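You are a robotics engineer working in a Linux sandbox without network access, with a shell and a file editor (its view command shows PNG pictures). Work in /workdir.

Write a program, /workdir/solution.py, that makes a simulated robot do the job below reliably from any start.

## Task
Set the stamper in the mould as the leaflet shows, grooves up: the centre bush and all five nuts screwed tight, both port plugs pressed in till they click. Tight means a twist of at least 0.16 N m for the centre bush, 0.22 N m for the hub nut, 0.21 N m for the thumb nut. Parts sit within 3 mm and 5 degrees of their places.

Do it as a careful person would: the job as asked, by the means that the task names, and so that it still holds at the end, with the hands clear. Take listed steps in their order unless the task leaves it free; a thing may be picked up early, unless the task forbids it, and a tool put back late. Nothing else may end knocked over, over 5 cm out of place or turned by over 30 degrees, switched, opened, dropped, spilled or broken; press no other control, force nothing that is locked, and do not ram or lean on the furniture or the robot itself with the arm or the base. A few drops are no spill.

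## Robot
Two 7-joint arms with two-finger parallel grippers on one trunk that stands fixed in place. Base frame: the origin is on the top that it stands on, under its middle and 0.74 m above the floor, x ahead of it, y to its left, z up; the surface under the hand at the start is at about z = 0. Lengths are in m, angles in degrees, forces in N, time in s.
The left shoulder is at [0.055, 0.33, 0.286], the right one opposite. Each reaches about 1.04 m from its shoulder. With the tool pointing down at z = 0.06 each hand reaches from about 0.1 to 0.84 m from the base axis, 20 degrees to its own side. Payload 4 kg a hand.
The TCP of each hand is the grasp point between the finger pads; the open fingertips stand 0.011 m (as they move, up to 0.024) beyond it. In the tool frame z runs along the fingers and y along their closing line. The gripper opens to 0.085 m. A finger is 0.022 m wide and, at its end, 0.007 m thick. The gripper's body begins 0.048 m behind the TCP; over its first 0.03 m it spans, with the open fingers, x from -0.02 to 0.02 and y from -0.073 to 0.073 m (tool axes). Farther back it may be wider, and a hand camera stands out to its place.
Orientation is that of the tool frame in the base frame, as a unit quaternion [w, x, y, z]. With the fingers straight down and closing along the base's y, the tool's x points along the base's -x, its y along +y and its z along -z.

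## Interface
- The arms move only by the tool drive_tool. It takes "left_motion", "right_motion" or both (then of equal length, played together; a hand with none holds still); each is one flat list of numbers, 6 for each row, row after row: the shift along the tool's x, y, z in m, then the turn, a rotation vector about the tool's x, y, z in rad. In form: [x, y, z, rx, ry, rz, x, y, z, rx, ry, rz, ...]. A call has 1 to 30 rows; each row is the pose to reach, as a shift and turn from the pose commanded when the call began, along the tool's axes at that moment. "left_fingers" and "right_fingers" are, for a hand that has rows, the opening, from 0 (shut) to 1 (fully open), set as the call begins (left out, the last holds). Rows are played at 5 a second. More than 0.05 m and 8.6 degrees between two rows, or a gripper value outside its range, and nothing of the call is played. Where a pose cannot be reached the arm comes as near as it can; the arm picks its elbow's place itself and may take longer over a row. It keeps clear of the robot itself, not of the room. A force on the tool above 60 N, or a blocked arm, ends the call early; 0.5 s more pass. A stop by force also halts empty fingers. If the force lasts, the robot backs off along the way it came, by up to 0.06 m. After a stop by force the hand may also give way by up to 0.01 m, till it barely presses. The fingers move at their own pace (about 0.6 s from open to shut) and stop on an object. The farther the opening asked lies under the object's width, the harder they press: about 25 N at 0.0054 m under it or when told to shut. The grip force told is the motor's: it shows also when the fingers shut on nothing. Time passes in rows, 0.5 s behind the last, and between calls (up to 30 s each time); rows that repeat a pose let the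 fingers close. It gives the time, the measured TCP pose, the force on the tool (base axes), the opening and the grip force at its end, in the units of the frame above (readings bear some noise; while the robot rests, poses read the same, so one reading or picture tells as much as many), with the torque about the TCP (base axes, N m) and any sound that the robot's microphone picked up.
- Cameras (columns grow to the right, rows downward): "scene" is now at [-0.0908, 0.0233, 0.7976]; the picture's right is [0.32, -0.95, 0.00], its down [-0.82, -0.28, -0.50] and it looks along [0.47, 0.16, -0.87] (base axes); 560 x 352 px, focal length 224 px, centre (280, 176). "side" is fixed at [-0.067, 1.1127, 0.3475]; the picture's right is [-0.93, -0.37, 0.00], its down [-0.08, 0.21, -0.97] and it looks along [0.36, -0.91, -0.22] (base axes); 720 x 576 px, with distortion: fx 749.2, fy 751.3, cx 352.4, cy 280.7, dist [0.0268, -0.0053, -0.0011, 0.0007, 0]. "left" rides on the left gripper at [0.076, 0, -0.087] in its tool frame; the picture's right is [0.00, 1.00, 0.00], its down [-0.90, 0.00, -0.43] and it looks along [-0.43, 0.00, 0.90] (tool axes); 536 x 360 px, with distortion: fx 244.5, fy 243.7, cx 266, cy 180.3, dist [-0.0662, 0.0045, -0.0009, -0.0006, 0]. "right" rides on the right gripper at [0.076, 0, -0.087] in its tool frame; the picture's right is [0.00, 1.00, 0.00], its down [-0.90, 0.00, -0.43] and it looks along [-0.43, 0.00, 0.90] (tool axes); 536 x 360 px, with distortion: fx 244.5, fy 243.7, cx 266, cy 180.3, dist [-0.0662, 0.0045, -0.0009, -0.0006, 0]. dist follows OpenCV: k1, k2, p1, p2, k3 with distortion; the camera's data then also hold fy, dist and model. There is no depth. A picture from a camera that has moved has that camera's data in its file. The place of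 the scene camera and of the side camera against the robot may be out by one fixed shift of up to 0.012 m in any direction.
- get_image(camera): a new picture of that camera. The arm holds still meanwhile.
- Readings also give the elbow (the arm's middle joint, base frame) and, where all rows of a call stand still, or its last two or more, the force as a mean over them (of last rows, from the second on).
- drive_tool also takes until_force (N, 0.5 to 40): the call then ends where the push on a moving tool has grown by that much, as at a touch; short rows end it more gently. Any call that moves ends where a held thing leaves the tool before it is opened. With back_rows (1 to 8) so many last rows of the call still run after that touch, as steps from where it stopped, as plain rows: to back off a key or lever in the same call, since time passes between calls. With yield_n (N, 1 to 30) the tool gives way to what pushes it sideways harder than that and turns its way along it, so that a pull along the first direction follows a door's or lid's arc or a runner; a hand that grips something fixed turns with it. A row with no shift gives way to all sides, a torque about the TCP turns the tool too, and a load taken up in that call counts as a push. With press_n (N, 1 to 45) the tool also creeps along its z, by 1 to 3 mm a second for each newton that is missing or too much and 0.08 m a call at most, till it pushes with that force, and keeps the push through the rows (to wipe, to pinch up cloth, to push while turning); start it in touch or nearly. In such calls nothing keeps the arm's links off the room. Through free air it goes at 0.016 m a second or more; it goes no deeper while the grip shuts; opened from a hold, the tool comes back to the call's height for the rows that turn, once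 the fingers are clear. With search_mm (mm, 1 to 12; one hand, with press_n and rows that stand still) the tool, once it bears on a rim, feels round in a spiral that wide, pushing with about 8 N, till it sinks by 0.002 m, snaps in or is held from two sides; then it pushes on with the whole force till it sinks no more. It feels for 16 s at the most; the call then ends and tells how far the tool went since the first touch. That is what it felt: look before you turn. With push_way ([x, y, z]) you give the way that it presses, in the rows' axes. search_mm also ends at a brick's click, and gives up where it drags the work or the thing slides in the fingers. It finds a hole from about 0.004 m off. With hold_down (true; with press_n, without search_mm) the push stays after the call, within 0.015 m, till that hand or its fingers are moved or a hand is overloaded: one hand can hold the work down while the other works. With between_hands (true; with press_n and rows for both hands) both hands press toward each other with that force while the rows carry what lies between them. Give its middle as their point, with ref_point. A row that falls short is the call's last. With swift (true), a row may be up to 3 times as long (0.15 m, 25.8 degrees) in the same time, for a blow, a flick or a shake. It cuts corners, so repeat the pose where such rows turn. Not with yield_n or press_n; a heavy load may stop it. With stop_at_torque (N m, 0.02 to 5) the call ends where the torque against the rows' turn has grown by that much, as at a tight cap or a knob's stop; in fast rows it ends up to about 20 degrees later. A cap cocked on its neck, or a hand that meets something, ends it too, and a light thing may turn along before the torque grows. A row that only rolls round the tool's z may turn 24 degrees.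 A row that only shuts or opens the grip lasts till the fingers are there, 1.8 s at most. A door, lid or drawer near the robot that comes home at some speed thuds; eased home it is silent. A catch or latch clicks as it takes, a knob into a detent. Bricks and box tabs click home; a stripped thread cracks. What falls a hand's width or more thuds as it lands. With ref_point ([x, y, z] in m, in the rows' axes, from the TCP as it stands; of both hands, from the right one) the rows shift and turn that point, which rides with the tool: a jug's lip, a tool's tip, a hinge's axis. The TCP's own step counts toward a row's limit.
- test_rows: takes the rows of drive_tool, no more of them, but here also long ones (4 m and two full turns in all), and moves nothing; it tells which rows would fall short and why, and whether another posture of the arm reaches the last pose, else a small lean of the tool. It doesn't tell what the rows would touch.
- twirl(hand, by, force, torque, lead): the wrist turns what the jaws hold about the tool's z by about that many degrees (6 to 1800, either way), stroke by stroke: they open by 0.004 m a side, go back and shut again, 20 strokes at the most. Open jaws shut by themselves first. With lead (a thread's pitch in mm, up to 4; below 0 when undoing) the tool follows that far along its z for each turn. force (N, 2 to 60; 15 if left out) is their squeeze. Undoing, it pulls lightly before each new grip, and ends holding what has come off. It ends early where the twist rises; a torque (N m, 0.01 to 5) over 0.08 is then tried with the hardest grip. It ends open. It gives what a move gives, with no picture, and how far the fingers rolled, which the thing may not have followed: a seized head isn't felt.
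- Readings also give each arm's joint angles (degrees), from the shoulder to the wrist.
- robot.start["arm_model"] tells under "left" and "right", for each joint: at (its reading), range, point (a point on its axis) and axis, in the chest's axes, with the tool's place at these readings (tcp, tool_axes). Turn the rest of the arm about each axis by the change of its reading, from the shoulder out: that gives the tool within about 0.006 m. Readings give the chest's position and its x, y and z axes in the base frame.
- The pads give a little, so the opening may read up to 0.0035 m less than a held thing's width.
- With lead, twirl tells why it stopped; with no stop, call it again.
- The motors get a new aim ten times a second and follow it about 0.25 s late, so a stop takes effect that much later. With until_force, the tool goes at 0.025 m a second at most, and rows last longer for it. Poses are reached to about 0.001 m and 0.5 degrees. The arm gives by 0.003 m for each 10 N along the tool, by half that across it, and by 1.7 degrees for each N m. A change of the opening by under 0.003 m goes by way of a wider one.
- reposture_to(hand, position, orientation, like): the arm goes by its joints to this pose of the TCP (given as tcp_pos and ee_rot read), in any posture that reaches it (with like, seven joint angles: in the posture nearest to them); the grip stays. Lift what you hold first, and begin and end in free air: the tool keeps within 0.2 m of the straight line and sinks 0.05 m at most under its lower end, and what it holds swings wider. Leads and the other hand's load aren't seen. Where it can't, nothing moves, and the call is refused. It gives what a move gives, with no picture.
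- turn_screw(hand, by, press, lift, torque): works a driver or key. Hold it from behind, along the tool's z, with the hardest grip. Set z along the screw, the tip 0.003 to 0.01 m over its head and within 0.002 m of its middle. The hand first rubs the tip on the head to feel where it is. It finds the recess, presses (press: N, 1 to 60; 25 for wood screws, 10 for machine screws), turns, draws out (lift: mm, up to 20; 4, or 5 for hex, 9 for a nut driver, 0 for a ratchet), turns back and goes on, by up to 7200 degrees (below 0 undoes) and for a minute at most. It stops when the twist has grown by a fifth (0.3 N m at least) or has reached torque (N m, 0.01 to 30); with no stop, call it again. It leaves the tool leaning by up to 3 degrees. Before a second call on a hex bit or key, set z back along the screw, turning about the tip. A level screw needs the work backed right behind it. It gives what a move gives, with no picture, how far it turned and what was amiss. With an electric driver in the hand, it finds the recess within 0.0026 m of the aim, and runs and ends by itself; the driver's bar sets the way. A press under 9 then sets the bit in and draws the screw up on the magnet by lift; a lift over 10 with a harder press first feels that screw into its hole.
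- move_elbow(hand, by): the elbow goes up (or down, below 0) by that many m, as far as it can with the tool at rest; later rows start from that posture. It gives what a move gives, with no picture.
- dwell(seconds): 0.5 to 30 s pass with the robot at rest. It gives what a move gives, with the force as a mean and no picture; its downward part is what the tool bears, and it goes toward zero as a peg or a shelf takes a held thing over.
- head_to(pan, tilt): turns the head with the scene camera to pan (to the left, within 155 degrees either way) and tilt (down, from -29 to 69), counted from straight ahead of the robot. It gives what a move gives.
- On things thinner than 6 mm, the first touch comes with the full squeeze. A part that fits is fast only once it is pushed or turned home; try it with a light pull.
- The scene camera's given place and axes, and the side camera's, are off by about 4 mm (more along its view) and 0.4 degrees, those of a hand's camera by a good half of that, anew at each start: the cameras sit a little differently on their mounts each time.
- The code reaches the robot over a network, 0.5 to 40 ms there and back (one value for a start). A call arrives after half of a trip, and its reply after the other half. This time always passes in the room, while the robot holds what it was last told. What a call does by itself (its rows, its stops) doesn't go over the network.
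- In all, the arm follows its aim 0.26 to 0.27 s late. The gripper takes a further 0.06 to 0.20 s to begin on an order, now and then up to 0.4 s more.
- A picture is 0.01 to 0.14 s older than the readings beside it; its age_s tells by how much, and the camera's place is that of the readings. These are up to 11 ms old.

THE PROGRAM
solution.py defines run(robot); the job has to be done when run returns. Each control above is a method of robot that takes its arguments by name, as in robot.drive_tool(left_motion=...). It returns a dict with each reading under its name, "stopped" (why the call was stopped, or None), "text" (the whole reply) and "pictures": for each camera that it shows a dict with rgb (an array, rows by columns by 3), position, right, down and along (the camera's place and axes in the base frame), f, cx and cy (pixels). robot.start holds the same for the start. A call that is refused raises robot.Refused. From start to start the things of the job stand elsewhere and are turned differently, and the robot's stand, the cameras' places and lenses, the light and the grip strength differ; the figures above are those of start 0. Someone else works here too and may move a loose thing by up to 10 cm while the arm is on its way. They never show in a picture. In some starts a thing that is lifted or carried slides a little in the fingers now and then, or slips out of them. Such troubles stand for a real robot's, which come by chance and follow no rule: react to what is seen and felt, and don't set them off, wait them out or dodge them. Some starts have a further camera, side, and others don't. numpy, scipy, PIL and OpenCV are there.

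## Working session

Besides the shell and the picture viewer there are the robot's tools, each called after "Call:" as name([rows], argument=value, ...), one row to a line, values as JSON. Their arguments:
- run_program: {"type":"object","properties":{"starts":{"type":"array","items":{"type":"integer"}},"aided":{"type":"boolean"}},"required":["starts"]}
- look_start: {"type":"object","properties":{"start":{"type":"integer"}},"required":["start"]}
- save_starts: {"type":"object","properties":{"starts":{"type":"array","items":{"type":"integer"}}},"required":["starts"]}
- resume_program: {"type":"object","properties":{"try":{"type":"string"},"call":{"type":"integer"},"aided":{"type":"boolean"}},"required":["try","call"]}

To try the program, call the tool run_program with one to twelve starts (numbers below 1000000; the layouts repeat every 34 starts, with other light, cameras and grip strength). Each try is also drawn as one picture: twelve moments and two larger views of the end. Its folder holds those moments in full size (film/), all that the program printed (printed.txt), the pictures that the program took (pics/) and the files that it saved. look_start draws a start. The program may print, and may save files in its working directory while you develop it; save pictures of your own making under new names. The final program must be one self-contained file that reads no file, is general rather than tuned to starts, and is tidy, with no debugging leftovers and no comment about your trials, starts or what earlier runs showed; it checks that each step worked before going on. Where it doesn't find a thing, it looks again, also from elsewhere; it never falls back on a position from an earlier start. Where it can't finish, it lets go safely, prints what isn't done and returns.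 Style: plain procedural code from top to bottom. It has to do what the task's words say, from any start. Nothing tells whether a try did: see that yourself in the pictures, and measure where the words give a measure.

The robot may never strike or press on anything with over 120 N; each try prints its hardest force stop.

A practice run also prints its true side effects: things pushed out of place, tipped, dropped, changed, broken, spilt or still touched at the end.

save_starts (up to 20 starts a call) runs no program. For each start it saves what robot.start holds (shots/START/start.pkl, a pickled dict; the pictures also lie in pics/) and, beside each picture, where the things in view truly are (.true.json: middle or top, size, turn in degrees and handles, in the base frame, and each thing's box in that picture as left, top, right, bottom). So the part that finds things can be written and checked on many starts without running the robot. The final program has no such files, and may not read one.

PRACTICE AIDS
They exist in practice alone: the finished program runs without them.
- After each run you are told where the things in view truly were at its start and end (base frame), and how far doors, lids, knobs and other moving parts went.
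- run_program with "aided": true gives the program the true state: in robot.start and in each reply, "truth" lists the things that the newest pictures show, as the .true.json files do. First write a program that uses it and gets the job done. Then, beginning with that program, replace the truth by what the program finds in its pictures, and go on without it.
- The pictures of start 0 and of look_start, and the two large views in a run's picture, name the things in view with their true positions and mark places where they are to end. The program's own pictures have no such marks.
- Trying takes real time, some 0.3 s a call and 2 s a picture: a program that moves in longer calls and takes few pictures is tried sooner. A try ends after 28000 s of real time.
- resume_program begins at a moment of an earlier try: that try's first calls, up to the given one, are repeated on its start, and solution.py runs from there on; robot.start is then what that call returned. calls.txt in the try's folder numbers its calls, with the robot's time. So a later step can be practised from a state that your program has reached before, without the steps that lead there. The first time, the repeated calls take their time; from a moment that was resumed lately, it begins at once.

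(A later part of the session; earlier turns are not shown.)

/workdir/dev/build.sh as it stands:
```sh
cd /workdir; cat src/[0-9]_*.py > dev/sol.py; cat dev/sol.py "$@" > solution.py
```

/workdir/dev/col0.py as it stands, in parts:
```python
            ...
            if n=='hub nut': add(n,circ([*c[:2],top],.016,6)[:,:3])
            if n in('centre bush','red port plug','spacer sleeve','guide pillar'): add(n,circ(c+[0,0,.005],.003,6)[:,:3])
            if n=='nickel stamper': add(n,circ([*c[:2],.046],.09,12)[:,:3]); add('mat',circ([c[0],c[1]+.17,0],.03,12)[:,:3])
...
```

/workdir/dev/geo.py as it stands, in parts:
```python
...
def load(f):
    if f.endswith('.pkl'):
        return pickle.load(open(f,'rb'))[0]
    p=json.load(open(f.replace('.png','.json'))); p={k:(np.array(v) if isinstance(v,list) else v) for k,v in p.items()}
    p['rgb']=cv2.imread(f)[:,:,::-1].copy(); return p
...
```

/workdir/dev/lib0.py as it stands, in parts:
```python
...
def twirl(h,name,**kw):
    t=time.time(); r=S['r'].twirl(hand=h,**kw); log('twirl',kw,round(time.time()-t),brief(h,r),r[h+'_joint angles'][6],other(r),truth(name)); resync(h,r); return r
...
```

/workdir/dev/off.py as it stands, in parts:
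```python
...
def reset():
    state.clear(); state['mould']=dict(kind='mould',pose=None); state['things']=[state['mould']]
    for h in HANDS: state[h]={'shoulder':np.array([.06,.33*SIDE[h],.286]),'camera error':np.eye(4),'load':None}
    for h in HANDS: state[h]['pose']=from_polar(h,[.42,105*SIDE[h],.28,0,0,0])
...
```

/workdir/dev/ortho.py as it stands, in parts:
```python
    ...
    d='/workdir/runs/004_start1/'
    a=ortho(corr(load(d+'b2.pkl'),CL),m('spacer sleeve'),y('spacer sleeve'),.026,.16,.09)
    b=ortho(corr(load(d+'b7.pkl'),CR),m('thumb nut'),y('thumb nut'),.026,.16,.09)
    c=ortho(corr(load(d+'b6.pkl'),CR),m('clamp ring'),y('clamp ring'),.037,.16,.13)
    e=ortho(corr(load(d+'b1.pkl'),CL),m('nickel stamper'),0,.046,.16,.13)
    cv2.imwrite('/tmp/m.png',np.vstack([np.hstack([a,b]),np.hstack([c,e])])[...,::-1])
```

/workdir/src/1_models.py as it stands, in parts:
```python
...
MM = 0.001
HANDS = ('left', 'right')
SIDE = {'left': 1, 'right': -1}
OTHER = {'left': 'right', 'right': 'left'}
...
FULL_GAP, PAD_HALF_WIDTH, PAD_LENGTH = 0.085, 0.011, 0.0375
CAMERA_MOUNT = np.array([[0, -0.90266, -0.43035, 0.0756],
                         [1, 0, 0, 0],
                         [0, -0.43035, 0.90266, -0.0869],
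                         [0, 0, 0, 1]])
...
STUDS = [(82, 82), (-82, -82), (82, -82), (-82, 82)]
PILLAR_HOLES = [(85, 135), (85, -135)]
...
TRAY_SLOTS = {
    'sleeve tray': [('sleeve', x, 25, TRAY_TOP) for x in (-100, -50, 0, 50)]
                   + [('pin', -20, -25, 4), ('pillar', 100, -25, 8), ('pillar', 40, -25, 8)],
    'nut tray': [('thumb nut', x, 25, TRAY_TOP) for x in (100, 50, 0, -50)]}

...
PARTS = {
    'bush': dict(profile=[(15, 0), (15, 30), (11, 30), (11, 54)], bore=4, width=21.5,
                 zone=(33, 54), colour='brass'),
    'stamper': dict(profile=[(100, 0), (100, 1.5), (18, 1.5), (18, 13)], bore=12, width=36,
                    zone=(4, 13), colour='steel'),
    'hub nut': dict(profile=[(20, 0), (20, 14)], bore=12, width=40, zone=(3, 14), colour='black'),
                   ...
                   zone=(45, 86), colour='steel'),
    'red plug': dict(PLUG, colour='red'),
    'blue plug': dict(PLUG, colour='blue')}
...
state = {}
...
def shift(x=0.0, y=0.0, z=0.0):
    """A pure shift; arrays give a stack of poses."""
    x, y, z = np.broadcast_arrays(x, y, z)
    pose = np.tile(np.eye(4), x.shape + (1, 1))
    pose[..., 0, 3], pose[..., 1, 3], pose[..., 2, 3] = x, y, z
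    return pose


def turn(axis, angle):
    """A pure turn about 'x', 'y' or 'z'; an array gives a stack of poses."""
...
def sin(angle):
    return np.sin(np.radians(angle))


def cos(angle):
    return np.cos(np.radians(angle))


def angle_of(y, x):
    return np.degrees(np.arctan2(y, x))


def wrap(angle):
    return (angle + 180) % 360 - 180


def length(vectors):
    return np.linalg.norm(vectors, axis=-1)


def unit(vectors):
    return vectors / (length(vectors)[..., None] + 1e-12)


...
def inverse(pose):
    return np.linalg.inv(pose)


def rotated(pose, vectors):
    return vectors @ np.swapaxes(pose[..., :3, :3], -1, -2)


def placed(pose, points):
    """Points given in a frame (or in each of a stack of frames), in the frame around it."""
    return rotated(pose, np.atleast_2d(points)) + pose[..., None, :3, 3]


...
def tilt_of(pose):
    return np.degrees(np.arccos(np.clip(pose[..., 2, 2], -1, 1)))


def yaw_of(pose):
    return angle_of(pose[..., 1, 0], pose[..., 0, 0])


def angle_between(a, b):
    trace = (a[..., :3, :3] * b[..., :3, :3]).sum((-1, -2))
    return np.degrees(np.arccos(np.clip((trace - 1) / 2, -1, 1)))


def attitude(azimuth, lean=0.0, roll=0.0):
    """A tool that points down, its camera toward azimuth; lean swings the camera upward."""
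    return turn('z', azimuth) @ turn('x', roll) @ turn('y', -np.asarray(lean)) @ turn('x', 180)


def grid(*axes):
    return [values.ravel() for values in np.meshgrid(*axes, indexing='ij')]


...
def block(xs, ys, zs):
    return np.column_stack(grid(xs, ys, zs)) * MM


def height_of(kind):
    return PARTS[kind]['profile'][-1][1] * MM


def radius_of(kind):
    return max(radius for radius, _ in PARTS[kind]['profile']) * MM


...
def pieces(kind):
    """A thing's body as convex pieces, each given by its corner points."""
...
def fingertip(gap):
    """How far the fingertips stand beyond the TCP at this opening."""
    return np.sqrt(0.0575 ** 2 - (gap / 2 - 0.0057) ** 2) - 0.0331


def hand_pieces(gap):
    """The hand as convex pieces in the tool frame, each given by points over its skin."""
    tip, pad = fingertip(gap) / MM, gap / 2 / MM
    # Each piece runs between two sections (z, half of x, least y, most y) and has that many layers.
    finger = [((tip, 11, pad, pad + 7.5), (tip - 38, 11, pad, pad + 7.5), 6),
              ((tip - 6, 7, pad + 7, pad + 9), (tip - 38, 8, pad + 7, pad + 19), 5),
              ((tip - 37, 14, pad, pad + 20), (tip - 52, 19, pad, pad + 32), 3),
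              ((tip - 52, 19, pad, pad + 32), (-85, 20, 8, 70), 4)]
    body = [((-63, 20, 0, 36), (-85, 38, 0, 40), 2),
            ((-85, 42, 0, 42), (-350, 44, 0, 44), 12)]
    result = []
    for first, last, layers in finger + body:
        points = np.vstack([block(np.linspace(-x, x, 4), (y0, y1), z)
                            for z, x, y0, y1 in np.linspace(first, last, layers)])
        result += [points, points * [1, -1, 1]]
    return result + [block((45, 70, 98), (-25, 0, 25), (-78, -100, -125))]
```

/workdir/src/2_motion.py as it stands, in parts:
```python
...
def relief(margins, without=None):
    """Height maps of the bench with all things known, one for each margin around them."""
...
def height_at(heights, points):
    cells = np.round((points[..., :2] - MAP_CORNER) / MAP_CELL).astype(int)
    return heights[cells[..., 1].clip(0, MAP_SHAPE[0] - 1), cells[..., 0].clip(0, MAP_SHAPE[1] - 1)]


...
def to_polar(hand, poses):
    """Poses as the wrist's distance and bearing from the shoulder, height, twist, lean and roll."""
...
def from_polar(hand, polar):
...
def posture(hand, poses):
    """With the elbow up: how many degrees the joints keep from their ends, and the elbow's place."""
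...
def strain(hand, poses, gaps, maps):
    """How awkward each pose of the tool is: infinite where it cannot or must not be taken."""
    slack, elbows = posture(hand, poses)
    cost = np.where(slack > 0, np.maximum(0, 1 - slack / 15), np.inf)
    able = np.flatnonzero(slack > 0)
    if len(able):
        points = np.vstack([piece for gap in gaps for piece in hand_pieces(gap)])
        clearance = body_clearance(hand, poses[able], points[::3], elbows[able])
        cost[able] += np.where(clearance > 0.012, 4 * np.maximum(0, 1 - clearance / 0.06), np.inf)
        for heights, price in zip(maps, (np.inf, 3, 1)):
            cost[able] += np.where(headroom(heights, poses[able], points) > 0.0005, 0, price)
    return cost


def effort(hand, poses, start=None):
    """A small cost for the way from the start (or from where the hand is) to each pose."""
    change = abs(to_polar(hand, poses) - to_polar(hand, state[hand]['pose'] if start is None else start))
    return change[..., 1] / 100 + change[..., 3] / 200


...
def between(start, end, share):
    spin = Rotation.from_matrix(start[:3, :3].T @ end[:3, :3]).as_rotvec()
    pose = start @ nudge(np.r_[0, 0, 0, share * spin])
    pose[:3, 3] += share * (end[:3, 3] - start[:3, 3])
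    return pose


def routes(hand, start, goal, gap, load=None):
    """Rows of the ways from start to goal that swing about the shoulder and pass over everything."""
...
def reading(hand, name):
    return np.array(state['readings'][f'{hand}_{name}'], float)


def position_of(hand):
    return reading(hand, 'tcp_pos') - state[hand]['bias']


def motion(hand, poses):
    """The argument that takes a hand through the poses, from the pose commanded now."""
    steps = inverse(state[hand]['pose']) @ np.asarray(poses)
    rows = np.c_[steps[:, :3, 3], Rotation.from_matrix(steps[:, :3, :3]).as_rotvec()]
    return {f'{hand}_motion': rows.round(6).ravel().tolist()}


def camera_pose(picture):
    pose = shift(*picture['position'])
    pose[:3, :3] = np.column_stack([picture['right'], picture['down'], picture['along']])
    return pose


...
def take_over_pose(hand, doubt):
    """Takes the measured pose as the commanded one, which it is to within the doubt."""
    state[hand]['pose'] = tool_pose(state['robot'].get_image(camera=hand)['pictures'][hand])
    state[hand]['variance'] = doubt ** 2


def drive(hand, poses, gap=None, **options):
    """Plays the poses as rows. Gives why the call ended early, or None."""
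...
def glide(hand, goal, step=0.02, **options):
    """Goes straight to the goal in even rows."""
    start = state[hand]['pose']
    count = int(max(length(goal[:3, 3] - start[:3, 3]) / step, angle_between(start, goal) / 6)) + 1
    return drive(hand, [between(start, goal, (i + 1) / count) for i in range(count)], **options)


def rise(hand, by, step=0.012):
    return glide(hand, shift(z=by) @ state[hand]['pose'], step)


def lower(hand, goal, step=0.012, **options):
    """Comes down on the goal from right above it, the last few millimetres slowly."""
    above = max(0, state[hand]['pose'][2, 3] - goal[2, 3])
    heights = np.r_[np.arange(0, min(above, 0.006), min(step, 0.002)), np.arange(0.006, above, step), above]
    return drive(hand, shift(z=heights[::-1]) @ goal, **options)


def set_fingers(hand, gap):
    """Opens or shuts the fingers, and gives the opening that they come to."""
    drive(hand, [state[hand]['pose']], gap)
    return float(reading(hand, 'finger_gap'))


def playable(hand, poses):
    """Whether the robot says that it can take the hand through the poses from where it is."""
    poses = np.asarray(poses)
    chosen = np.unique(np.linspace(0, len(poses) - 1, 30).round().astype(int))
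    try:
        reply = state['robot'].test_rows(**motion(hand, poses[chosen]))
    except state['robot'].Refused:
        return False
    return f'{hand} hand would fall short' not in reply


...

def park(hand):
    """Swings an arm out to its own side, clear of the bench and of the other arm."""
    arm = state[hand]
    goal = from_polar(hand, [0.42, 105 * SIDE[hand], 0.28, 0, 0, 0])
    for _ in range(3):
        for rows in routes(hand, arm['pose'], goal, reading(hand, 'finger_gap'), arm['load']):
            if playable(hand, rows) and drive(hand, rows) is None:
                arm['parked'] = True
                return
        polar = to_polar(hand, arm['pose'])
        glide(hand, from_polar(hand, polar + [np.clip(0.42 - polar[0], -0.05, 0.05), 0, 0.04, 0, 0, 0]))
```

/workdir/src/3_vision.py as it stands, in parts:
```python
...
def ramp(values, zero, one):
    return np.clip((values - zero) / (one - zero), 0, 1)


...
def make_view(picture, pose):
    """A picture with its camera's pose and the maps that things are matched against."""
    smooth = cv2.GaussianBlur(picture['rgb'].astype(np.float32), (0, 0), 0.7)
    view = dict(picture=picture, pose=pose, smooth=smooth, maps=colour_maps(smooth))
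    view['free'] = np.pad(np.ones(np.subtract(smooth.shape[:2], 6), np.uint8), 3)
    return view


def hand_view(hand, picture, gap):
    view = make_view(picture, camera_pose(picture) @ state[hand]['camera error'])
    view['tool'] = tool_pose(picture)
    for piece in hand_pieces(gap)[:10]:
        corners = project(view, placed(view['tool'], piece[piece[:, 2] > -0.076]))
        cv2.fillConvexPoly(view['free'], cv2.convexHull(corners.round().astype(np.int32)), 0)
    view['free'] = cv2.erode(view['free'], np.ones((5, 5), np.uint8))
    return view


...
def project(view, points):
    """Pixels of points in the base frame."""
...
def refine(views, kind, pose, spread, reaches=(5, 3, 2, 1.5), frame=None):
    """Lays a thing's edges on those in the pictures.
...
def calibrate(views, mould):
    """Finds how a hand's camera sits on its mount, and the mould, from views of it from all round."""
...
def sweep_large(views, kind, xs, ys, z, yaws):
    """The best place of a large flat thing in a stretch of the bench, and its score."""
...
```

View /tmp/m.png

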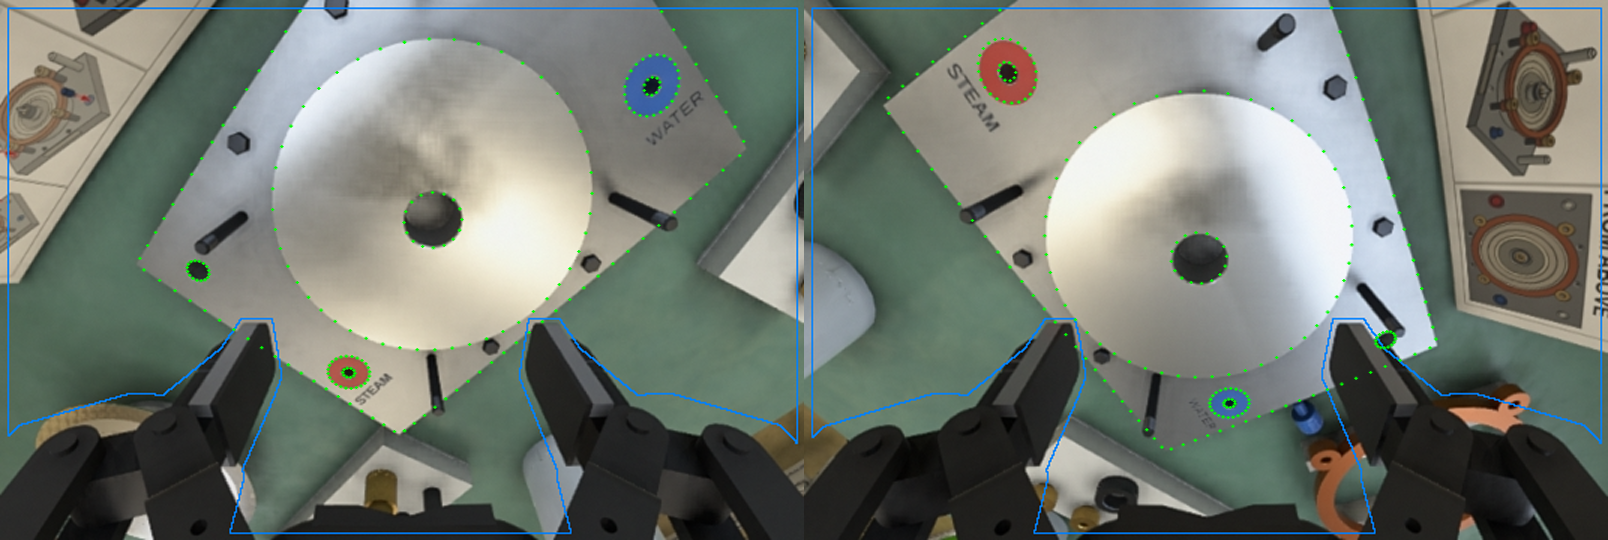

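```bash
cd /workdir && python3 - <<'E'
s=open('src/2_motion.py').read()
a=s.index('def playable('); b=s.index('def park(')
s=s[:a]+'''def playable(hand, *legs):
    """Whether the robot says that it can take the hand along these legs from where it is."""
    poses = [leg[i] for leg in legs for i in range(len(leg) - 1, -1, -max(3, -(-len(leg) // 12)))[::-1]]
    try:
        reply = state['robot'].test_rows(**motion(hand, poses))
    except state['robot'].Refused:
        return False
    return f'{hand} hand would fall short' not in reply


def travel(hand, goal, gap=None, then=()):
    """Takes the hand through the air to the goal, if it can go on from there along the legs in `then`."""
    arm = state[hand]
    for rows in routes(hand, arm['pose'], goal, max(gap or 0, reading(hand, 'finger_gap')), arm['load']):
        if not state[OTHER[hand]]['parked']:
            park(OTHER[hand])
        if playable(hand, rows, *then):
            arm['parked'] = False
            return drive(hand, rows, gap) is None
    return False


'''+s[b:]
open('src/2_motion.py','w').write(s)
s=open('src/3_vision.py').read()
s=s.replace("""    for piece in hand_pieces(gap)[:10]:
        corners = project(view, placed(view['tool'], piece[piece[:, 2] > -0.076]))
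""","""    for piece in hand_pieces(gap)[:8] + [block((-20, 20), (-30, 30), (-50, -70))]:
        corners = project(view, placed(view['tool'], piece[piece[:, 2] > -0.076]))
""")
open('src/3_vision.py','w').write(s)
s=open('src/1_models.py').read()
s=s.replace("((-63, 20, 0, 36), (-85, 38, 0, 40), 2)","((-50, 20, 0, 30), (-85, 30, 0, 40), 2)")
open('src/1_models.py','w').write(s)
E
cat > src/4_finding.py <<'E'


# ---------------------------------------------------------------------------------------------
# Looking for things
# ---------------------------------------------------------------------------------------------

def look_at(point, distance, slant=0, hands=HANDS, unlike=()):
    """Brings a hand's camera to see the point at about that slant, from another side than the views in `unlike`."""
    azimuth, lean = grid(np.arange(0, 360, 15), np.arange(-25, 26, 10))
    aim = 23 if slant else 10
    sight = np.array([-sin(aim), 0, cos(aim)])
    poses = shift(*point) @ attitude(azimuth, lean) @ shift(*-(CAMERA_MOUNT[:3, 3] + distance * sight))
    sights = rotated(poses, sight)
    cost = abs(np.degrees(np.arccos(-sights[:, 2])) - slant) / 8
    for view in unlike:
        cost += 8 * ramp(sights @ unit(point - view['pose'][:3, 3]), cos(1.7 * slant + 1), 1)
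    maps = relief([0.02, 0])
    sight_lines = point - sights[:, None] * np.arange(0.04, distance, 0.01)[:, None]
    cost += 4 * (sight_lines[..., 2] < height_at(maps[1], sight_lines)).any(1)
    costs = np.array([cost + strain(hand, shift(z=-0.01) @ poses, [FULL_GAP], maps[:1]) + effort(hand, poses)
                      + 2 * state[hand]['parked'] for hand in hands])
    for _ in range(12):
        which, best = np.unravel_index(np.argmin(costs), costs.shape)
        if np.isinf(costs[which, best]):
            break
        if travel(hands[which], poses[best], FULL_GAP):
            return snap(hands[which])
        costs[which] += 3 * (angle_between(poses, poses[best]) < 35)
        costs[which, best] = np.inf
    return None


def head_view():
    picture = state['robot'].get_image(camera='scene')['pictures']['scene']
    return make_view(picture, camera_pose(picture))


def sight_mould():
    """The mould's rough pose from the head's camera, or None."""
    for pan in (None, 0, 25, -25):
        if pan is not None:
            state['readings'] = state['robot'].head_to(pan=pan, tilt=60)
        view = head_view()
        pose, score = sweep_large([view], 'mould', (0.2, 0.6), (-0.55, 0.55), 0, np.arange(-24, 25, 8))
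        pose, fit, _ = refine([view], 'mould', pose, (10, 10, 0, 0, 0, 4), (3, 2, 1.5))
        if score > 0.65 and fit > 0.6:
            return pose
    return None


def calibrate_hand(hand):
    """Views the mould from several sides, which fixes its pose and that of the hand's camera."""
    mould, views = state['mould'], []
    for x, y in ((0, 0.055), (0, -0.055), (-0.03, 0), (0.04, 0), (0, 0.03 * SIDE[hand])):
        view = look_at(placed(mould['pose'], [x, y, 0.04])[0], 0.23, 27, [hand], views)
        views += [view] if view else []
        if len(views) >= 3:
            x, y = mould['pose'][:2, 3]
            rough, _ = sweep_large(views, 'mould', (x - 0.036, x + 0.037), (y - 0.036, y + 0.037), 0,
                                   yaw_of(mould['pose']) + np.array([-3, 3]))
            error, pose, fit = calibrate([dict(view) for view in views], rough)
            if fit > 0.7:
                state[hand]['camera error'] = error
                return pose
    return None
E
cat > src/5_handling.py <<'E'


# ---------------------------------------------------------------------------------------------
# Choosing how to take a part
# ---------------------------------------------------------------------------------------------

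def open_gap(kind):
    return (PARTS[kind]['width'] + 11) * MM


def grip_on(kind, lean, lying):
    """The tool's pose in the part's frame, the fingers at this angle to the part's axis.

    Where the part lies on the bench before or after, the pads reach no deeper than its flank.
    """
    low, high = np.multiply(PARTS[kind]['zone'], MM)
    frame = np.eye(4)
    if abs(lean) > 90:
        frame, lean = shift(z=height_of(kind)) @ turn('y', 180), wrap(lean + 180)
        low, high = max(0.003, height_of(kind) - high), height_of(kind) - low
    along, across = cos(lean) + 1e-6, abs(sin(lean)) + 1e-6
    depth = 0.012
    if lying:
        depth = min(depth, (radius_of(kind) - 0.0015 - PAD_HALF_WIDTH * along) / across)
    below = min(depth / along, PAD_HALF_WIDTH / across)
    above = min((PAD_LENGTH - depth) / along, PAD_HALF_WIDTH / across)
    z = max((low + high + below - above) / 2, low + depth * along + PAD_HALF_WIDTH * across)
    return frame @ shift(z=z) @ attitude(0, lean) @ shift(z=depth - fingertip(PARTS[kind]['width'] * MM))


def is_lying(pose):
    return 20 < tilt_of(pose) < 160


def like_poses(kind, pose):
    """The same pose of a part, spun about its axis in the ways that leave it looking the same."""
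    if kind == 'ring':
        return pose @ turn('z', np.arange(0, 360, 90))
    level = shift(*pose[:3, 3]) @ turn('z', angle_of(pose[1, 2], pose[0, 2])) @ turn('y', tilt_of(pose))
    return level @ turn('z', np.arange(0, 360, 180 if is_lying(pose) else 12))


def plans(part, goals):
    """Ways to bring the part to one of the goals, best first: (hand, tool at the pick, tool at the goal)."""
    kind = part['kind']
    lying = is_lying(part['pose']) or is_lying(goals[0])
    if kind == 'ring':
        grips = [(abs(lean), shift(x=0.097) @ turn('z', side) @ grip_on(kind, lean, False))
                 for side in (90, -90) for lean in (0, 12, -12, 24, -24)]
    elif lying:
        grips = [(0, grip_on(kind, side * lean, True)) for side in (1, -1) for lean in range(20, 161, 5)]
    else:
        grips = [(abs(lean), grip_on(kind, lean + 180 * (tilt_of(part['pose']) > 90), False))
                 for lean in range(-40, 41, 8) if abs(lean) < 30 or kind != 'stamper']
    starts = like_poses(kind, part['pose'])
    maps = relief([0.002, 0.006, 0.012], without=part)
    gaps = [PARTS[kind]['width'] * MM, open_gap(kind)]
    options = []
    for hand in HANDS:
        for lean, grip in grips:
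            picks, places = starts @ grip, goals @ grip
            pick_cost = strain(hand, picks, gaps, maps) + effort(hand, picks) + (tilt_of(picks) / 40) ** 4
            if np.isinf(pick_cost).all():
                continue
            place_cost = strain(hand, places, gaps, maps) + (tilt_of(places) / 40) ** 4
            for i in np.flatnonzero(np.isfinite(pick_cost)):
                total = pick_cost[i] + place_cost + effort(hand, places, picks[i])
                total += lean / 8 + 1.5 * state[hand]['parked']
                options += [(total[j], hand, picks[i], places[j]) for j in np.argsort(total)[:12:3]]
    options = [option for option in options if option[0] < 60]
    for _ in range(25):
        if not options:
            return
        options.sort(key=lambda option: option[0])
        _, hand, pick, place = options.pop(0)
        yield hand, pick, place
        options = [(cost + (h == hand) * (0.2 + 1.2 * (angle_between(a, pick) < 20) + 0.6 * (angle_between(b, place) < 20)),
                    h, a, b) for cost, h, a, b in options]


def above(pose, by):
    return shift(z=by) @ pose


def reach_for(part, goals):
    """Brings a hand over the part, ready to take it to a goal. Gives the hand and its pose for the pick."""
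    kind = part['kind']
    for hand, pick, place in plans(part, goals):
        part['in hand'] = inverse(pick) @ part['pose']
        carry = next(routes(hand, above(pick, 0.04), above(place, 0.05), PARTS[kind]['width'] * MM, part), None)
        top = placed(part['pose'], np.vstack(pieces(kind)))[:, 2].max()
        hover = above(pick, top + 0.05 - pick[2, 3])
        if carry is not None and travel(hand, hover, open_gap(kind), then=([pick], carry, [place])):
            return hand, pick
    return None, None
E
cat > src/6_job.py <<'E'


# ---------------------------------------------------------------------------------------------
# The job
# ---------------------------------------------------------------------------------------------

def wake_up(robot):
    state.clear()
    state.update(robot=robot, readings=robot.start, mould=dict(kind='mould', pose=None))
    state['things'] = [state['mould']]
    for hand in HANDS:
        shoulder = np.array(robot.start['arm_model'][hand]['point'][0]) * [1, 1, 0] + robot.start['chest position']
        state[hand] = {'shoulder': shoulder, 'camera error': np.eye(4), 'gap': FULL_GAP, 'load': None, 'parked': False}
        take_over_pose(hand, 0.001)
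        state[hand]['bias'] = reading(hand, 'tcp_pos') - state[hand]['pose'][:3, 3]
    for hand in sorted(HANDS, key=lambda hand: -SIDE[hand] * state[hand]['pose'][1, 3]):
        park(hand)


def find_mould():
    """Finds the mould, and sets both hands' cameras right by it."""
    mould = state['mould']
    mould['pose'] = sight_mould()
    if mould['pose'] is None:
        return False
    poses = [calibrate_hand(hand) for hand in HANDS]
    if any(pose is None for pose in poses):
        return False
    mould['pose'] = between(*poses, 0.5)
    return True
E
cat > dev/h_base.py <<'E'

# ---- dev harness ----
import time, pickle, traceback
np.set_printoptions(precision=1,suppress=True,linewidth=200)
LOG=open('log.txt','w'); T0=time.time(); DEV={'n':0,'truth':None,'t':{}}
def log(*a): print('%4d %4d'%(state.get('readings',{}).get('clock',0),time.time()-T0),*a,file=LOG,flush=True)
def short(s):
    for a,b in (("the force on the tool changed by as much as was asked; the commanded pose now lies on the row's line, as far along as the tool got",'TOUCH'),('; the commanded pose is now the measured one',' =M'),('it sank and bears again, or is held from two sides','SANK'),('hand out of reach, approached as far as the arm can','OOR'),('tool went since the first touch','went'),('the twist at the wrist rose to the torque asked for','TORQUE')): s=s.replace(a,b)
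    return s
def extra(r): return short(' | '.join(l for l in r['text'].split('\n') if l and not l.startswith(('left_','right_','chest','head pan','clock','left joints','right joints','stops so','truth'))))
class Spy:
    def __init__(s,r): s._r=r; s.start=r.start; s.Refused=r.Refused; DEV['truth']=r.start.get('truth')
    def __getattr__(s,n):
        def f(**k):
            t=time.time()
            try: r=getattr(s._r,n)(**k)
            except s.Refused as e: log('REFUSED',n,e); raise
            DEV['n']+=1; d=DEV['t'].setdefault(n,[0,0]); d[0]+=1; d[1]+=time.time()-t
            if n=='get_image': DEV['truth']=r.get('truth')
            elif n=='test_rows':
                if any('fall short' in x for x in r): log('   test:',[str(v)[:130] for x,v in r.items() if 'fall short' in x])
            elif extra(r): log('   ! #%d'%DEV['n'],extra(r)[:330])
            return r
        return f
def brief(h): return f"p={position_of(h)*1000} F={reading(h,'wrist_force')} M={np.round(reading(h,'moment')*100)} gap={reading(h,'finger_gap')*1000:.1f} g={reading(h,'grip_force')}"
def pstr(P): return 'None' if P is None else f"{P[:3,3]*1000} tilt {tilt_of(P):.1f} yaw {yaw_of(P):.1f}"
NAMES={'bush':'centre bush','stamper':'nickel stamper','hub nut':'hub nut','pin':'centre pin','sleeve':'spacer sleeve','ring':'clamp ring','thumb nut':'thumb nut','pillar':'guide pillar','red plug':'red port plug','blue plug':'blue port plug'}
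def true_near(kind,p):
    T=[t for t in DEV['truth'] or [] if t['name']==NAMES.get(kind)]
    return min(T,key=lambda t:length(np.array(t['centre'])-p)) if T else None
def tstr(kind,p):
    t=true_near(kind,p); return 'no truth' if t is None else f"T={np.array(t['centre'])*1000} yaw {t['yaw']} tilt {t['tilt']}"
_snap=snap
def snap(hand):
    v=_snap(hand); p={k:x for k,x in v['picture'].items() if k!='rgb'}
    pickle.dump(dict(hand=hand,picture=p,err=state[hand]['camera error'],gap=float(reading(hand,'finger_gap')),truth=DEV['truth'],tag=DEV.get('tag'),things=[dict(t) for t in state['things']],load=state[hand]['load'],by=[f.name for f in traceback.extract_stack()[-6:-1]]),open('v%04d.pkl'%DEV['n'],'wb'))
    return v
E
cat > dev/x1.py <<'E'

def run(robot):
    try: exp(Spy(robot))
    except Exception: log(traceback.format_exc())
    log(DEV['t'])
def exp(robot):
    wake_up(robot); log('parked',[state[h]['bias']*1000 for h in HANDS]); log(find_mould(),pstr(state['mould']['pose'])); M=state['mould']['pose']
    P={}
    for t in robot.start['truth']:
        k=[a for a,b in NAMES.items() if b==t['name']][0]; c=t['centre']
        th=dict(kind=k,pose=shift(c[0],c[1],t['foot_top_z'][0])@turn('z',t['yaw'])); state['things'].append(th); P.setdefault(k,[]).append(th)
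    state['things']+=[dict(kind='sleeve tray',pose=P['sleeve'][1]['pose']@shift(0,-.025,-.026)),dict(kind='nut tray',pose=P['thumb nut'][2]['pose']@shift(0,-.025,-.026))]
    def T(h,k): snap(h); return tstr(k,state[h]['pose'][:3,3])+' #%d'%DEV['n']
    def get(part,seat,photo):
        k=part['kind']; DEV['tag']=k; t=time.time(); h,pick=reach_for(part,like_poses(k,seat)); log(k,h,to_polar(h,pick),'joints',reading(h,'joint angles'),T(h,k))
        lower(h,pick); set_fingers(h,0); log('grip',brief(h),T(h,k)); state[h]['load']=part; rise(h,.05); log('lift',brief(h),T(h,k))
        if photo:
            o=OTHER[h]; c=np.array([.3,0.04*SIDE[h],.24]); travel(h,shift(*c)@attitude(90*SIDE[h]+90)); state[h]['parked']=True
            z=.24-.02-(.02 if k in('pin','pillar') else 0); R=attitude(90*SIDE[h]-25*SIDE[h],65); d=.22 if k in('stamper','ring') else .2
            travel(o,shift(c[0],c[1],z)@R@shift(*-(CAMERA_MOUNT[:3,3]+d*np.array([sin(4),0,cos(4)]))),FULL_GAP); snap(o); log('photo',DEV['n'],T(h,k),brief(h)); state[h]['parked']=False
        return h
    def put(h,part,seat,hov,extra_=0.002):
        k=part['kind']; G=like_poses(k,seat)@inverse(part['in hand']); gaps=[PARTS[k]['width']*MM,open_gap(k)]
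        g=G[np.argmin(strain(h,G,gaps,relief([.002,.006,.012],part))+effort(h,G))]
        travel(h,above(g,hov+.01)); lower(h,above(g,hov)); log('over',(position_of(h)-g[:3,3])*1000,T(h,k))
        s=lower(h,above(g,-extra_),step=.003,until_force=6); log('down',(position_of(h)-g[:3,3])*1000,brief(h),T(h,k))
        if position_of(h)[2]-g[2,3]>0.004:
            drive(h,[state[h]['pose']]*2,press_n=10,search_mm=3); log('search',(position_of(h)-g[:3,3])*1000,brief(h),T(h,k))
        return g
    def rel(h,part,seat):
        set_fingers(h,open_gap(part['kind'])); state[h]['load']=None; part['pose']=seat; part['seated']=True; log('open',T(h,part['kind']))
    def away(h,part): rise(h,.06); log('left',T(h,part['kind']))
    def at(x,y,z): return M@shift(x*MM,y*MM,z*MM)
    def screw(h,part,lead,mode):
        k=part['kind']; w=PARTS[k]['width']*MM
        for i in range(12):
            j=reading(h,'joint angles')[6]; al=state['readings'][f"{h} joints allow a turn about the tool's z of"]
            tw=to_polar(h,state[h]['pose'])[3]; n=int(abs(150-tw)/23)+1
            t=state['readings']['clock']; drive(h,state[h]['pose']@turn('z',-(150-tw)*np.arange(1,n+1)/n)); t1=state['readings']['clock']
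            g=set_fingers(h,w-0.003); b=brief(h); a=np.arange(1,14)*23.
            s=drive(h,shift(z=-lead*a/360*MM)@state[h]['pose']@turn('z',a),stop_at_torque=0.12,**mode); log('stroke',j,al,round(t1-t,1),b[b.index('F'):],'->',brief(h),T(h,k))
            if s: break
            set_fingers(h,w+0.008)
        r=state['readings']=robot.twirl(hand=h,by=200,force=15,torque=0.35,lead=lead); log('twirl',brief(h),T(h,k)); take_over_pose(h,.001)
    if M[1,3]>0.1:
        for k,seat,hov in (('bush',at(0,0,33),.032),('stamper',at(0,0,58),.03),('hub nut',at(0,0,76),.012),('pin',at(0,0,38),.05)):
            p=P[k][0]; h=get(p,seat,True); put(h,p,seat,hov); rel(h,p,seat)
            if k=='bush':
                try: screw(h,p,1.5,{})
                except robot.Refused: screw(h,p,1.5,dict(swift=True))
            away(h,p)
    elif M[1,3]>-0.1:
        for k,seat,hov in (('red plug',at(-45,135,16),.018),('pillar',at(85,135,10),.025),('sleeve',at(82,82,28),.06)):
            p=P[k][0]; h=get(p,seat,True); g=put(h,p,seat,hov)
            if k=='red plug':
                for f in (15,22,30): drive(h,[state[h]['pose']]*6,press_n=f); log('press',f,(position_of(h)-g[:3,3])*1000,brief(h),T(h,k))
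                glide(h,above(state[h]['pose'],.011),step=.002); log('pull',(position_of(h)-g[:3,3])*1000,brief(h),T(h,k))
            rel(h,p,seat); away(h,p)
    else:
        for k,seat,hov in (('stamper',at(0,0,58),.01),('ring',at(0,0,59.5),.03),('thumb nut',at(82,82,79),.009)):
            p=P[k][0]; h=get(p,seat,k!='stamper'); put(h,p,seat,hov); rel(h,p,seat)
            if k=='thumb nut': screw(h,p,1.25,dict(swift=True))
            away(h,p)
E
sh dev/build.sh dev/h_base.py dev/x1.py; cat > dev/t2.py <<'E'
from off import *
NAMES={'bush':'centre bush','stamper':'nickel stamper','hub nut':'hub nut','pin':'centre pin','sleeve':'spacer sleeve','ring':'clamp ring','thumb nut':'thumb nut','pillar':'guide pillar','red plug':'red port plug'}
for s in map(int,sys.argv[1:]):
    reset(); st=pickle.load(open(f'/workdir/shots/{s}/start.pkl','rb')); T=json.load(open(f'/workdir/shots/{s}/pics/000_scene.true.json'))['things']
    p=st['pictures']['scene']; v=make_view(p,camera_pose(p)); M,sc=sweep_large([v],'mould',(.2,.6),(-.55,.55),0,np.arange(-24,25,8)); M,f,_=refine([v],'mould',M,(10,10,0,0,0,4),(3,2,1.5))
    M=shift(round((M[0,3]-.015)/.05)*.05+.01,round((M[1,3]-.03)/.1)*.1+.03); state['mould']['pose']=M; P={}
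    for t in T:
        k=[a for a,b in NAMES.items() if b==t['name']][0]; c=t['centre']
        th=dict(kind=k,pose=shift(*c)@turn('z',t['yaw'])@turn('y',t['tilt'])@shift(z=-height_of(k)/2)); state['things'].append(th); P.setdefault(k,[]).append(th)
    state['things']+=[dict(kind='sleeve tray',pose=P['sleeve'][1]['pose']@shift(0,-.025,-.0265)),dict(kind='nut tray',pose=P['thumb nut'][2]['pose']@shift(0,-.025,-.026))]
    at=lambda x,y,z: M@shift(x*MM,y*MM,z*MM); o=f'{s} {M[:2,3]} {sc:.2f} {f:.2f}'; t0=time.time()
    for h in HANDS: state[h]['parked']=h=='right'
    J=[('bush',0,at(0,0,33)),('stamper',0,at(0,0,58)),('hub nut',0,at(0,0,76)),('pin',0,at(0,0,38))]+[('sleeve',i,at(*STUDS[i],28)) for i in range(4)]+[('ring',0,at(0,0,59.5))]+[('thumb nut',i,at(*STUDS[i],79)) for i in range(4)]+[('pillar',i,at(*PILLAR_HOLES[i],10)) for i in range(2)]+[('red plug',0,at(-45,135,16))]
    for k,i,seat in J:
        part=P[k][i]; r='NONE'
        for n,(h,pick,place) in enumerate(plans(part,like_poses(k,seat))):
            part['in hand']=inverse(pick)@part['pose']
            if next(routes(h,above(pick,.04),above(place,.05),PARTS[k]['width']*MM,part),None) is None or next(routes(h,state[h]['pose'],above(pick,.05),open_gap(k)),None) is None: continue
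            r=f"{h[0]}{to_polar(h,pick)[4]:.0f}"+(f'/{n}' if n else ''); state[h].update(pose=above(place,.06),parked=False); state[OTHER[h]].update(parked=True,pose=from_polar(OTHER[h],[.42,-105*SIDE[h],.28,0,0,0])); break
        o+=f' {k[:3] if i==0 else ""}:{r}'.replace('-0','0'); part['pose']=seat if 'nut' not in k else above(seat,-.007)
    print(o,round(time.time()-t0))
E
cd dev; python3 t2.py 0 1 2 32
```

```text
0 [0.36 0.23] 0.96 0.99 bus:NONE sta:NONE hub:NONE pin:NONE sle:NONE :NONE :NONE :NONE rin:NONE thu:NONE :NONE :NONE :NONE pil:NONE :NONE red:NONE 3
1 [0.36 0.03] 0.92 0.83 bus:NONE sta:NONE hub:NONE pin:NONE sle:NONE :NONE :NONE :NONE rin:NONE thu:NONE :NONE :NONE :NONE pil:NONE :NONE red:NONE 3
2 [ 0.36 -0.17] 0.85 0.98 bus:NONE sta:NONE hub:NONE pin:NONE sle:NONE :NONE :NONE :NONE rin:NONE thu:NONE :NONE :NONE :NONE pil:NONE :NONE red:NONE 3
32 [0.31 0.03] 0.93 1.00 bus:NONE sta:NONE hub:NONE pin:NONE sle:NONE :NONE :NONE :NONE rin:NONE thu:NONE :NONE :NONE :NONE pil:NONE :NONE red:NONE 3
```

```bash
cd /workdir/dev; python3 - <<'E'
from off import *
state['mould']['pose']=shift(.36,.03)
P=shift(.42,.34,.07)@attitude(np.array([0,90.]))
print(posture('left',P),to_polar('left',P))
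maps=relief([.002,.006,.012]); print(strain('left',P,[.04],maps))
print(len(list(routes('left',state['left']['pose'],P[0],.04))))
print(grip_on('bush',0,False)*1000)
E
```

```text
(array([17.38, 17.38]), array([[0.27, 0.34, 0.65],
       [0.27, 0.34, 0.65]])) [[ 0.36  1.59  0.07 -1.59  0.   -0.  ]
 [ 0.36  1.59  0.07 88.41  0.   -0.  ]]
[0. 0.]
3
[[ 1000.       0.       0.       0.  ]
 [    0.   -1000.      -0.       0.  ]
 [    0.       0.   -1000.      57.18]
 [    0.       0.       0.    1000.  ]]
```

```bash
cd /workdir; python3 - <<'E'
s=open('src/5_handling.py').read()
s=s.replace(" + (tilt_of(picks) / 40) ** 4","").replace(" + (tilt_of(places) / 40) ** 4","")
open('src/5_handling.py','w').write(s)
s=open('src/2_motion.py').read()
s=s.replace("np.maximum(0, 1 - slack / 15), np.inf)","np.maximum(0, 1 - slack / 15), np.inf) + ((180 - tilt_of(poses)) / 45) ** 4")
open('src/2_motion.py','w').write(s)
E
sh dev/build.sh dev/h_base.py dev/x1.py; cd dev; (python3 t2.py $(seq 0 16) > /tmp/a &  python3 t2.py $(seq 17 33) >/tmp/b; wait); cat /tmp/a /tmp/b
```

```text
0 [0.36 0.23] 0.96 0.99 bus:l-16 sta:l0 hub:l0 pin:l0 sle:l0 :l0 :r24 :r16 rin:r0 thu:r8 :r-8 :r-8 :r-8 pil:l0 :l0 red:l4 4
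1 [0.36 0.03] 0.92 0.83 bus:r0 sta:r16/1 hub:r-16 pin:r-8/9 sle:l-16 :l-24 :r-8 :r-8 rin:r0 thu:r-16 :r-24 :r-24 :l-8 pil:l0 :l-8 red:r0 4
2 [ 0.36 -0.17] 0.85 0.98 bus:l0 sta:l0 hub:r0 pin:r0 sle:r0 :r-8 :r0 :r0 rin:r0 thu:l8 :l16 :r-8 :r-8 pil:r0 :r0 red:NONE 4
3 [ 0.36 -0.27] 0.91 0.98 bus:l0 sta:l0 hub:r0 pin:r0 sle:r0 :r-8 :r0 :r0 rin:r0 thu:r-8 :r-8 :r-8 :r-8 pil:r0 :r0 red:NONE 4
4 [ 0.36 -0.27] 0.87 0.97 bus:l0 sta:l0 hub:r0 pin:r0 sle:r0 :r-8 :r0 :r0 rin:r0 thu:r-8 :r-8 :r-8 :r-8 pil:r0 :r0 red:r-24 4
5 [0.36 0.03] 0.95 0.99 bus:l-8 sta:l0 hub:l0 pin:l-8 sle:l-8 :l-16 :r0 :r0 rin:r0 thu:r-8 :r-8 :r-16 :r-16 pil:l0 :l0 red:l0 4
6 [0.36 0.23] 0.99 0.99 bus:l-16 sta:l0 hub:l0 pin:l-8 sle:l0 :l-8 :r24 :r-16 rin:r0 thu:r-16 :r-8 :r-8 :r-8 pil:l0 :l0 red:NONE 3
7 [0.36 0.23] 0.87 0.86 bus:l0 sta:l0 hub:l0 pin:l0 sle:l0 :l0 :l-8 :l-16 rin:l0 thu:l0 :l8 :l-8 :l-8 pil:l0 :l0 red:l-8 4
8 [ 0.31 -0.07] 0.94 0.96 bus:l-8 sta:l0 hub:l0 pin:l-8 sle:r0 :r-8 :r0 :r0 rin:r0 thu:l-8 :l-8 :l8 :l16 pil:l-8 :l-8 red:r0 4
9 [0.36 0.23] 0.91 0.95 bus:l-8 sta:l0 hub:l0 pin:l8 sle:l0 :l-8 :r24 :r-16 rin:r0 thu:r-16 :r8 :r8 :r8 pil:l0 :l0 red:l0 4
10 [ 0.36 -0.17] 0.97 0.99 bus:l0 sta:l0 hub:r0 pin:r0 sle:r0 :r-8 :r0 :r-16 rin:r0 thu:l8 :l16 :r-8 :r-8 pil:r0 :r0 red:r0 4
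11 [ 0.36 -0.17] 0.93 0.99 bus:r0 sta:r0 hub:r0 pin:r0 sle:r0 :r-8 :r0 :r0 rin:r0 thu:r-16 :r-8 :r-8 :r-8 pil:r0 :r0 red:l-8 4
12 [0.36 0.13] 0.97 0.98 bus:r0 sta:r16 hub:r0 pin:r8 sle:l-16 :l-24 :r0 :r-8 rin:r0 thu:r0 :r8 :r-16 :r-16 pil:l0 :l-8 red:l0 4
13 [ 0.36 -0.17] 0.91 0.86 bus:r0 sta:r0 hub:r0 pin:r0 sle:r0 :r-8 :r0 :r0 rin:r0 thu:r-8 :r-8 :r-8 :r-8 pil:r0 :r0 red:r0 4
14 [ 0.31 -0.17] 0.92 0.99 bus:l0 sta:l0 hub:l16 pin:l0 sle:r0 :r-16 :r0 :r0 rin:r0 thu:l0 :l8 :l16 :r-8 pil:r0 :r0 red:NONE 4
15 [ 0.36 -0.17] 0.87 0.92 bus:l-8 sta:l0 hub:r0 pin:r0 sle:r0 :r-8 :r0 :r0 rin:r0 thu:r-16 :r-8 :r-8 :r-8 pil:r0 :r0 red:l30 4
16 [ 0.36 -0.17] 0.88 0.98 bus:l0 sta:l0 hub:r0 pin:r0 sle:r0 :r-8 :r0 :r0 rin:r0 thu:r-8 :r-8 :r-8 :r-8 pil:r0 :r0 red:r-40 4
17 [ 0.36 -0.07] 0.95 0.99 bus:l-8 sta:l0 hub:l8 pin:l-8 sle:r-8 :r-8 :r0 :r0 rin:r0 thu:l-8 :l-8 :l8 :l-24 pil:l-8 :l-16 red:l0 3
18 [0.36 0.03] 0.88 0.98 bus:r0 sta:l0 hub:l0 pin:r0 sle:r16 :r0 :r-8 :r-8 rin:r0 thu:r-8 :r-16 :l-8 :l0 pil:l-8 :l-16 red:l0 4
19 [ 0.36 -0.07] 0.89 0.97 bus:l-8 sta:l0 hub:l0 pin:l-16 sle:r0 :r-8 :r-8 :r0 rin:r0 thu:r-16 :l-8 :l-8 :l8 pil:l-16 :l-16 red:l0 4
20 [0.36 0.23] 0.96 0.99 bus:l0 sta:l0 hub:l0 pin:l0 sle:l0 :l0 :l0 :l-8 rin:l0 thu:l-24 :l-8 :l-8 :l-8 pil:l0 :l0 red:l-13 4
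21 [ 0.36 -0.17] 0.87 0.99 bus:l0 sta:l0 hub:r0 pin:r0 sle:r0 :r-8 :r0 :r0 rin:r0 thu:r-16 :r-8 :r-8 :r-8 pil:r0 :r0 red:r-32 4
22 [ 0.36 -0.27] 0.81 0.93 bus:l0 sta:l0 hub:r0 pin:r0 sle:r0 :r-8 :r0 :r0 rin:r0 thu:r-8 :r-8 :r-8 :r-8 pil:r0 :r0 red:NONE 4
23 [0.36 0.23] 0.95 0.96 bus:l-16 sta:l0 hub:l0 pin:l0 sle:l0 :l0 :l-8 :l-16 rin:l0 thu:l0 :l0 :l-8 :l-8 pil:l0 :l0 red:l0 4
24 [ 0.36 -0.17] 0.90 0.98 bus:l0 sta:l0 hub:r0 pin:r0 sle:r0 :r-8 :r0 :r0 rin:r0 thu:l8 :l16 :r-8 :r-8 pil:r0 :r0 red:r0 4
25 [ 0.36 -0.27] 0.91 0.98 bus:l0 sta:l0 hub:r0 pin:r0 sle:r0 :r-8 :r0 :r0 rin:r0 thu:r-16 :r-8 :r-8 :r-8 pil:r0 :r0 red:l40 4
26 [0.36 0.03] 0.90 0.97 bus:l-8 sta:l0 hub:l0 pin:l-8 sle:l-8 :l-16 :r0 :r0 rin:r0 thu:l8 :l-8 :l-8 :l-8 pil:l0 :l0 red:NONE 4
27 [ 0.36 -0.07] 0.85 0.99 bus:l-24 sta:l0 hub:l0 pin:l-8 sle:r0 :r0 :r0 :r0 rin:r0 thu:l8 :l-8 :l-8 :l-16 pil:r0 :r0 red:r-16 4
28 [ 0.36 -0.07] 0.94 0.99 bus:l0 sta:l0 hub:l16 pin:l-16 sle:r-8 :r-8 :r0 :r0 rin:r0 thu:l-8 :l0 :l8 :l16 pil:r0 :r0 red:l0 4
29 [0.36 0.23] 0.91 0.99 bus:l-8 sta:l0 hub:l0 pin:l0 sle:l0 :l0 :l-8 :l-16 rin:l0 thu:l-8 :l-8 :l-8 :l-8 pil:l0 :l0 red:l0 4
30 [ 0.36 -0.07] 0.94 0.98 bus:l0 sta:l0 hub:l8 pin:l0 sle:r0 :r0 :r0 :r0 rin:r0 thu:l0 :l8 :l16 :r-8 pil:r0 :r0 red:r-8 4
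31 [ 0.36 -0.27] 0.88 0.96 bus:l0 sta:l0 hub:r0 pin:r0 sle:r0 :r-16 :r0 :l0 rin:r0 thu:r-8 :r-8 :r-8 :r-8 pil:r0 :r0 red:r-8 4
32 [0.31 0.03] 0.93 1.00 bus:r0 sta:l0/4 hub:l0 pin:l-16 sle:l-24 :l-24 :r-8 :r-8 rin:r0 thu:r-16 :r-24 :l-8 :l-8 pil:l-8 :l-8 red:l16 3
33 [ 0.36 -0.17] 0.93 0.99 bus:l0 sta:l0 hub:l-16 pin:l0 sle:r0 :r-8 :r0 :r0 rin:r0 thu:r-16 :r-16 :r-8 :r-8 pil:r0 :r0 red:r0 4
```

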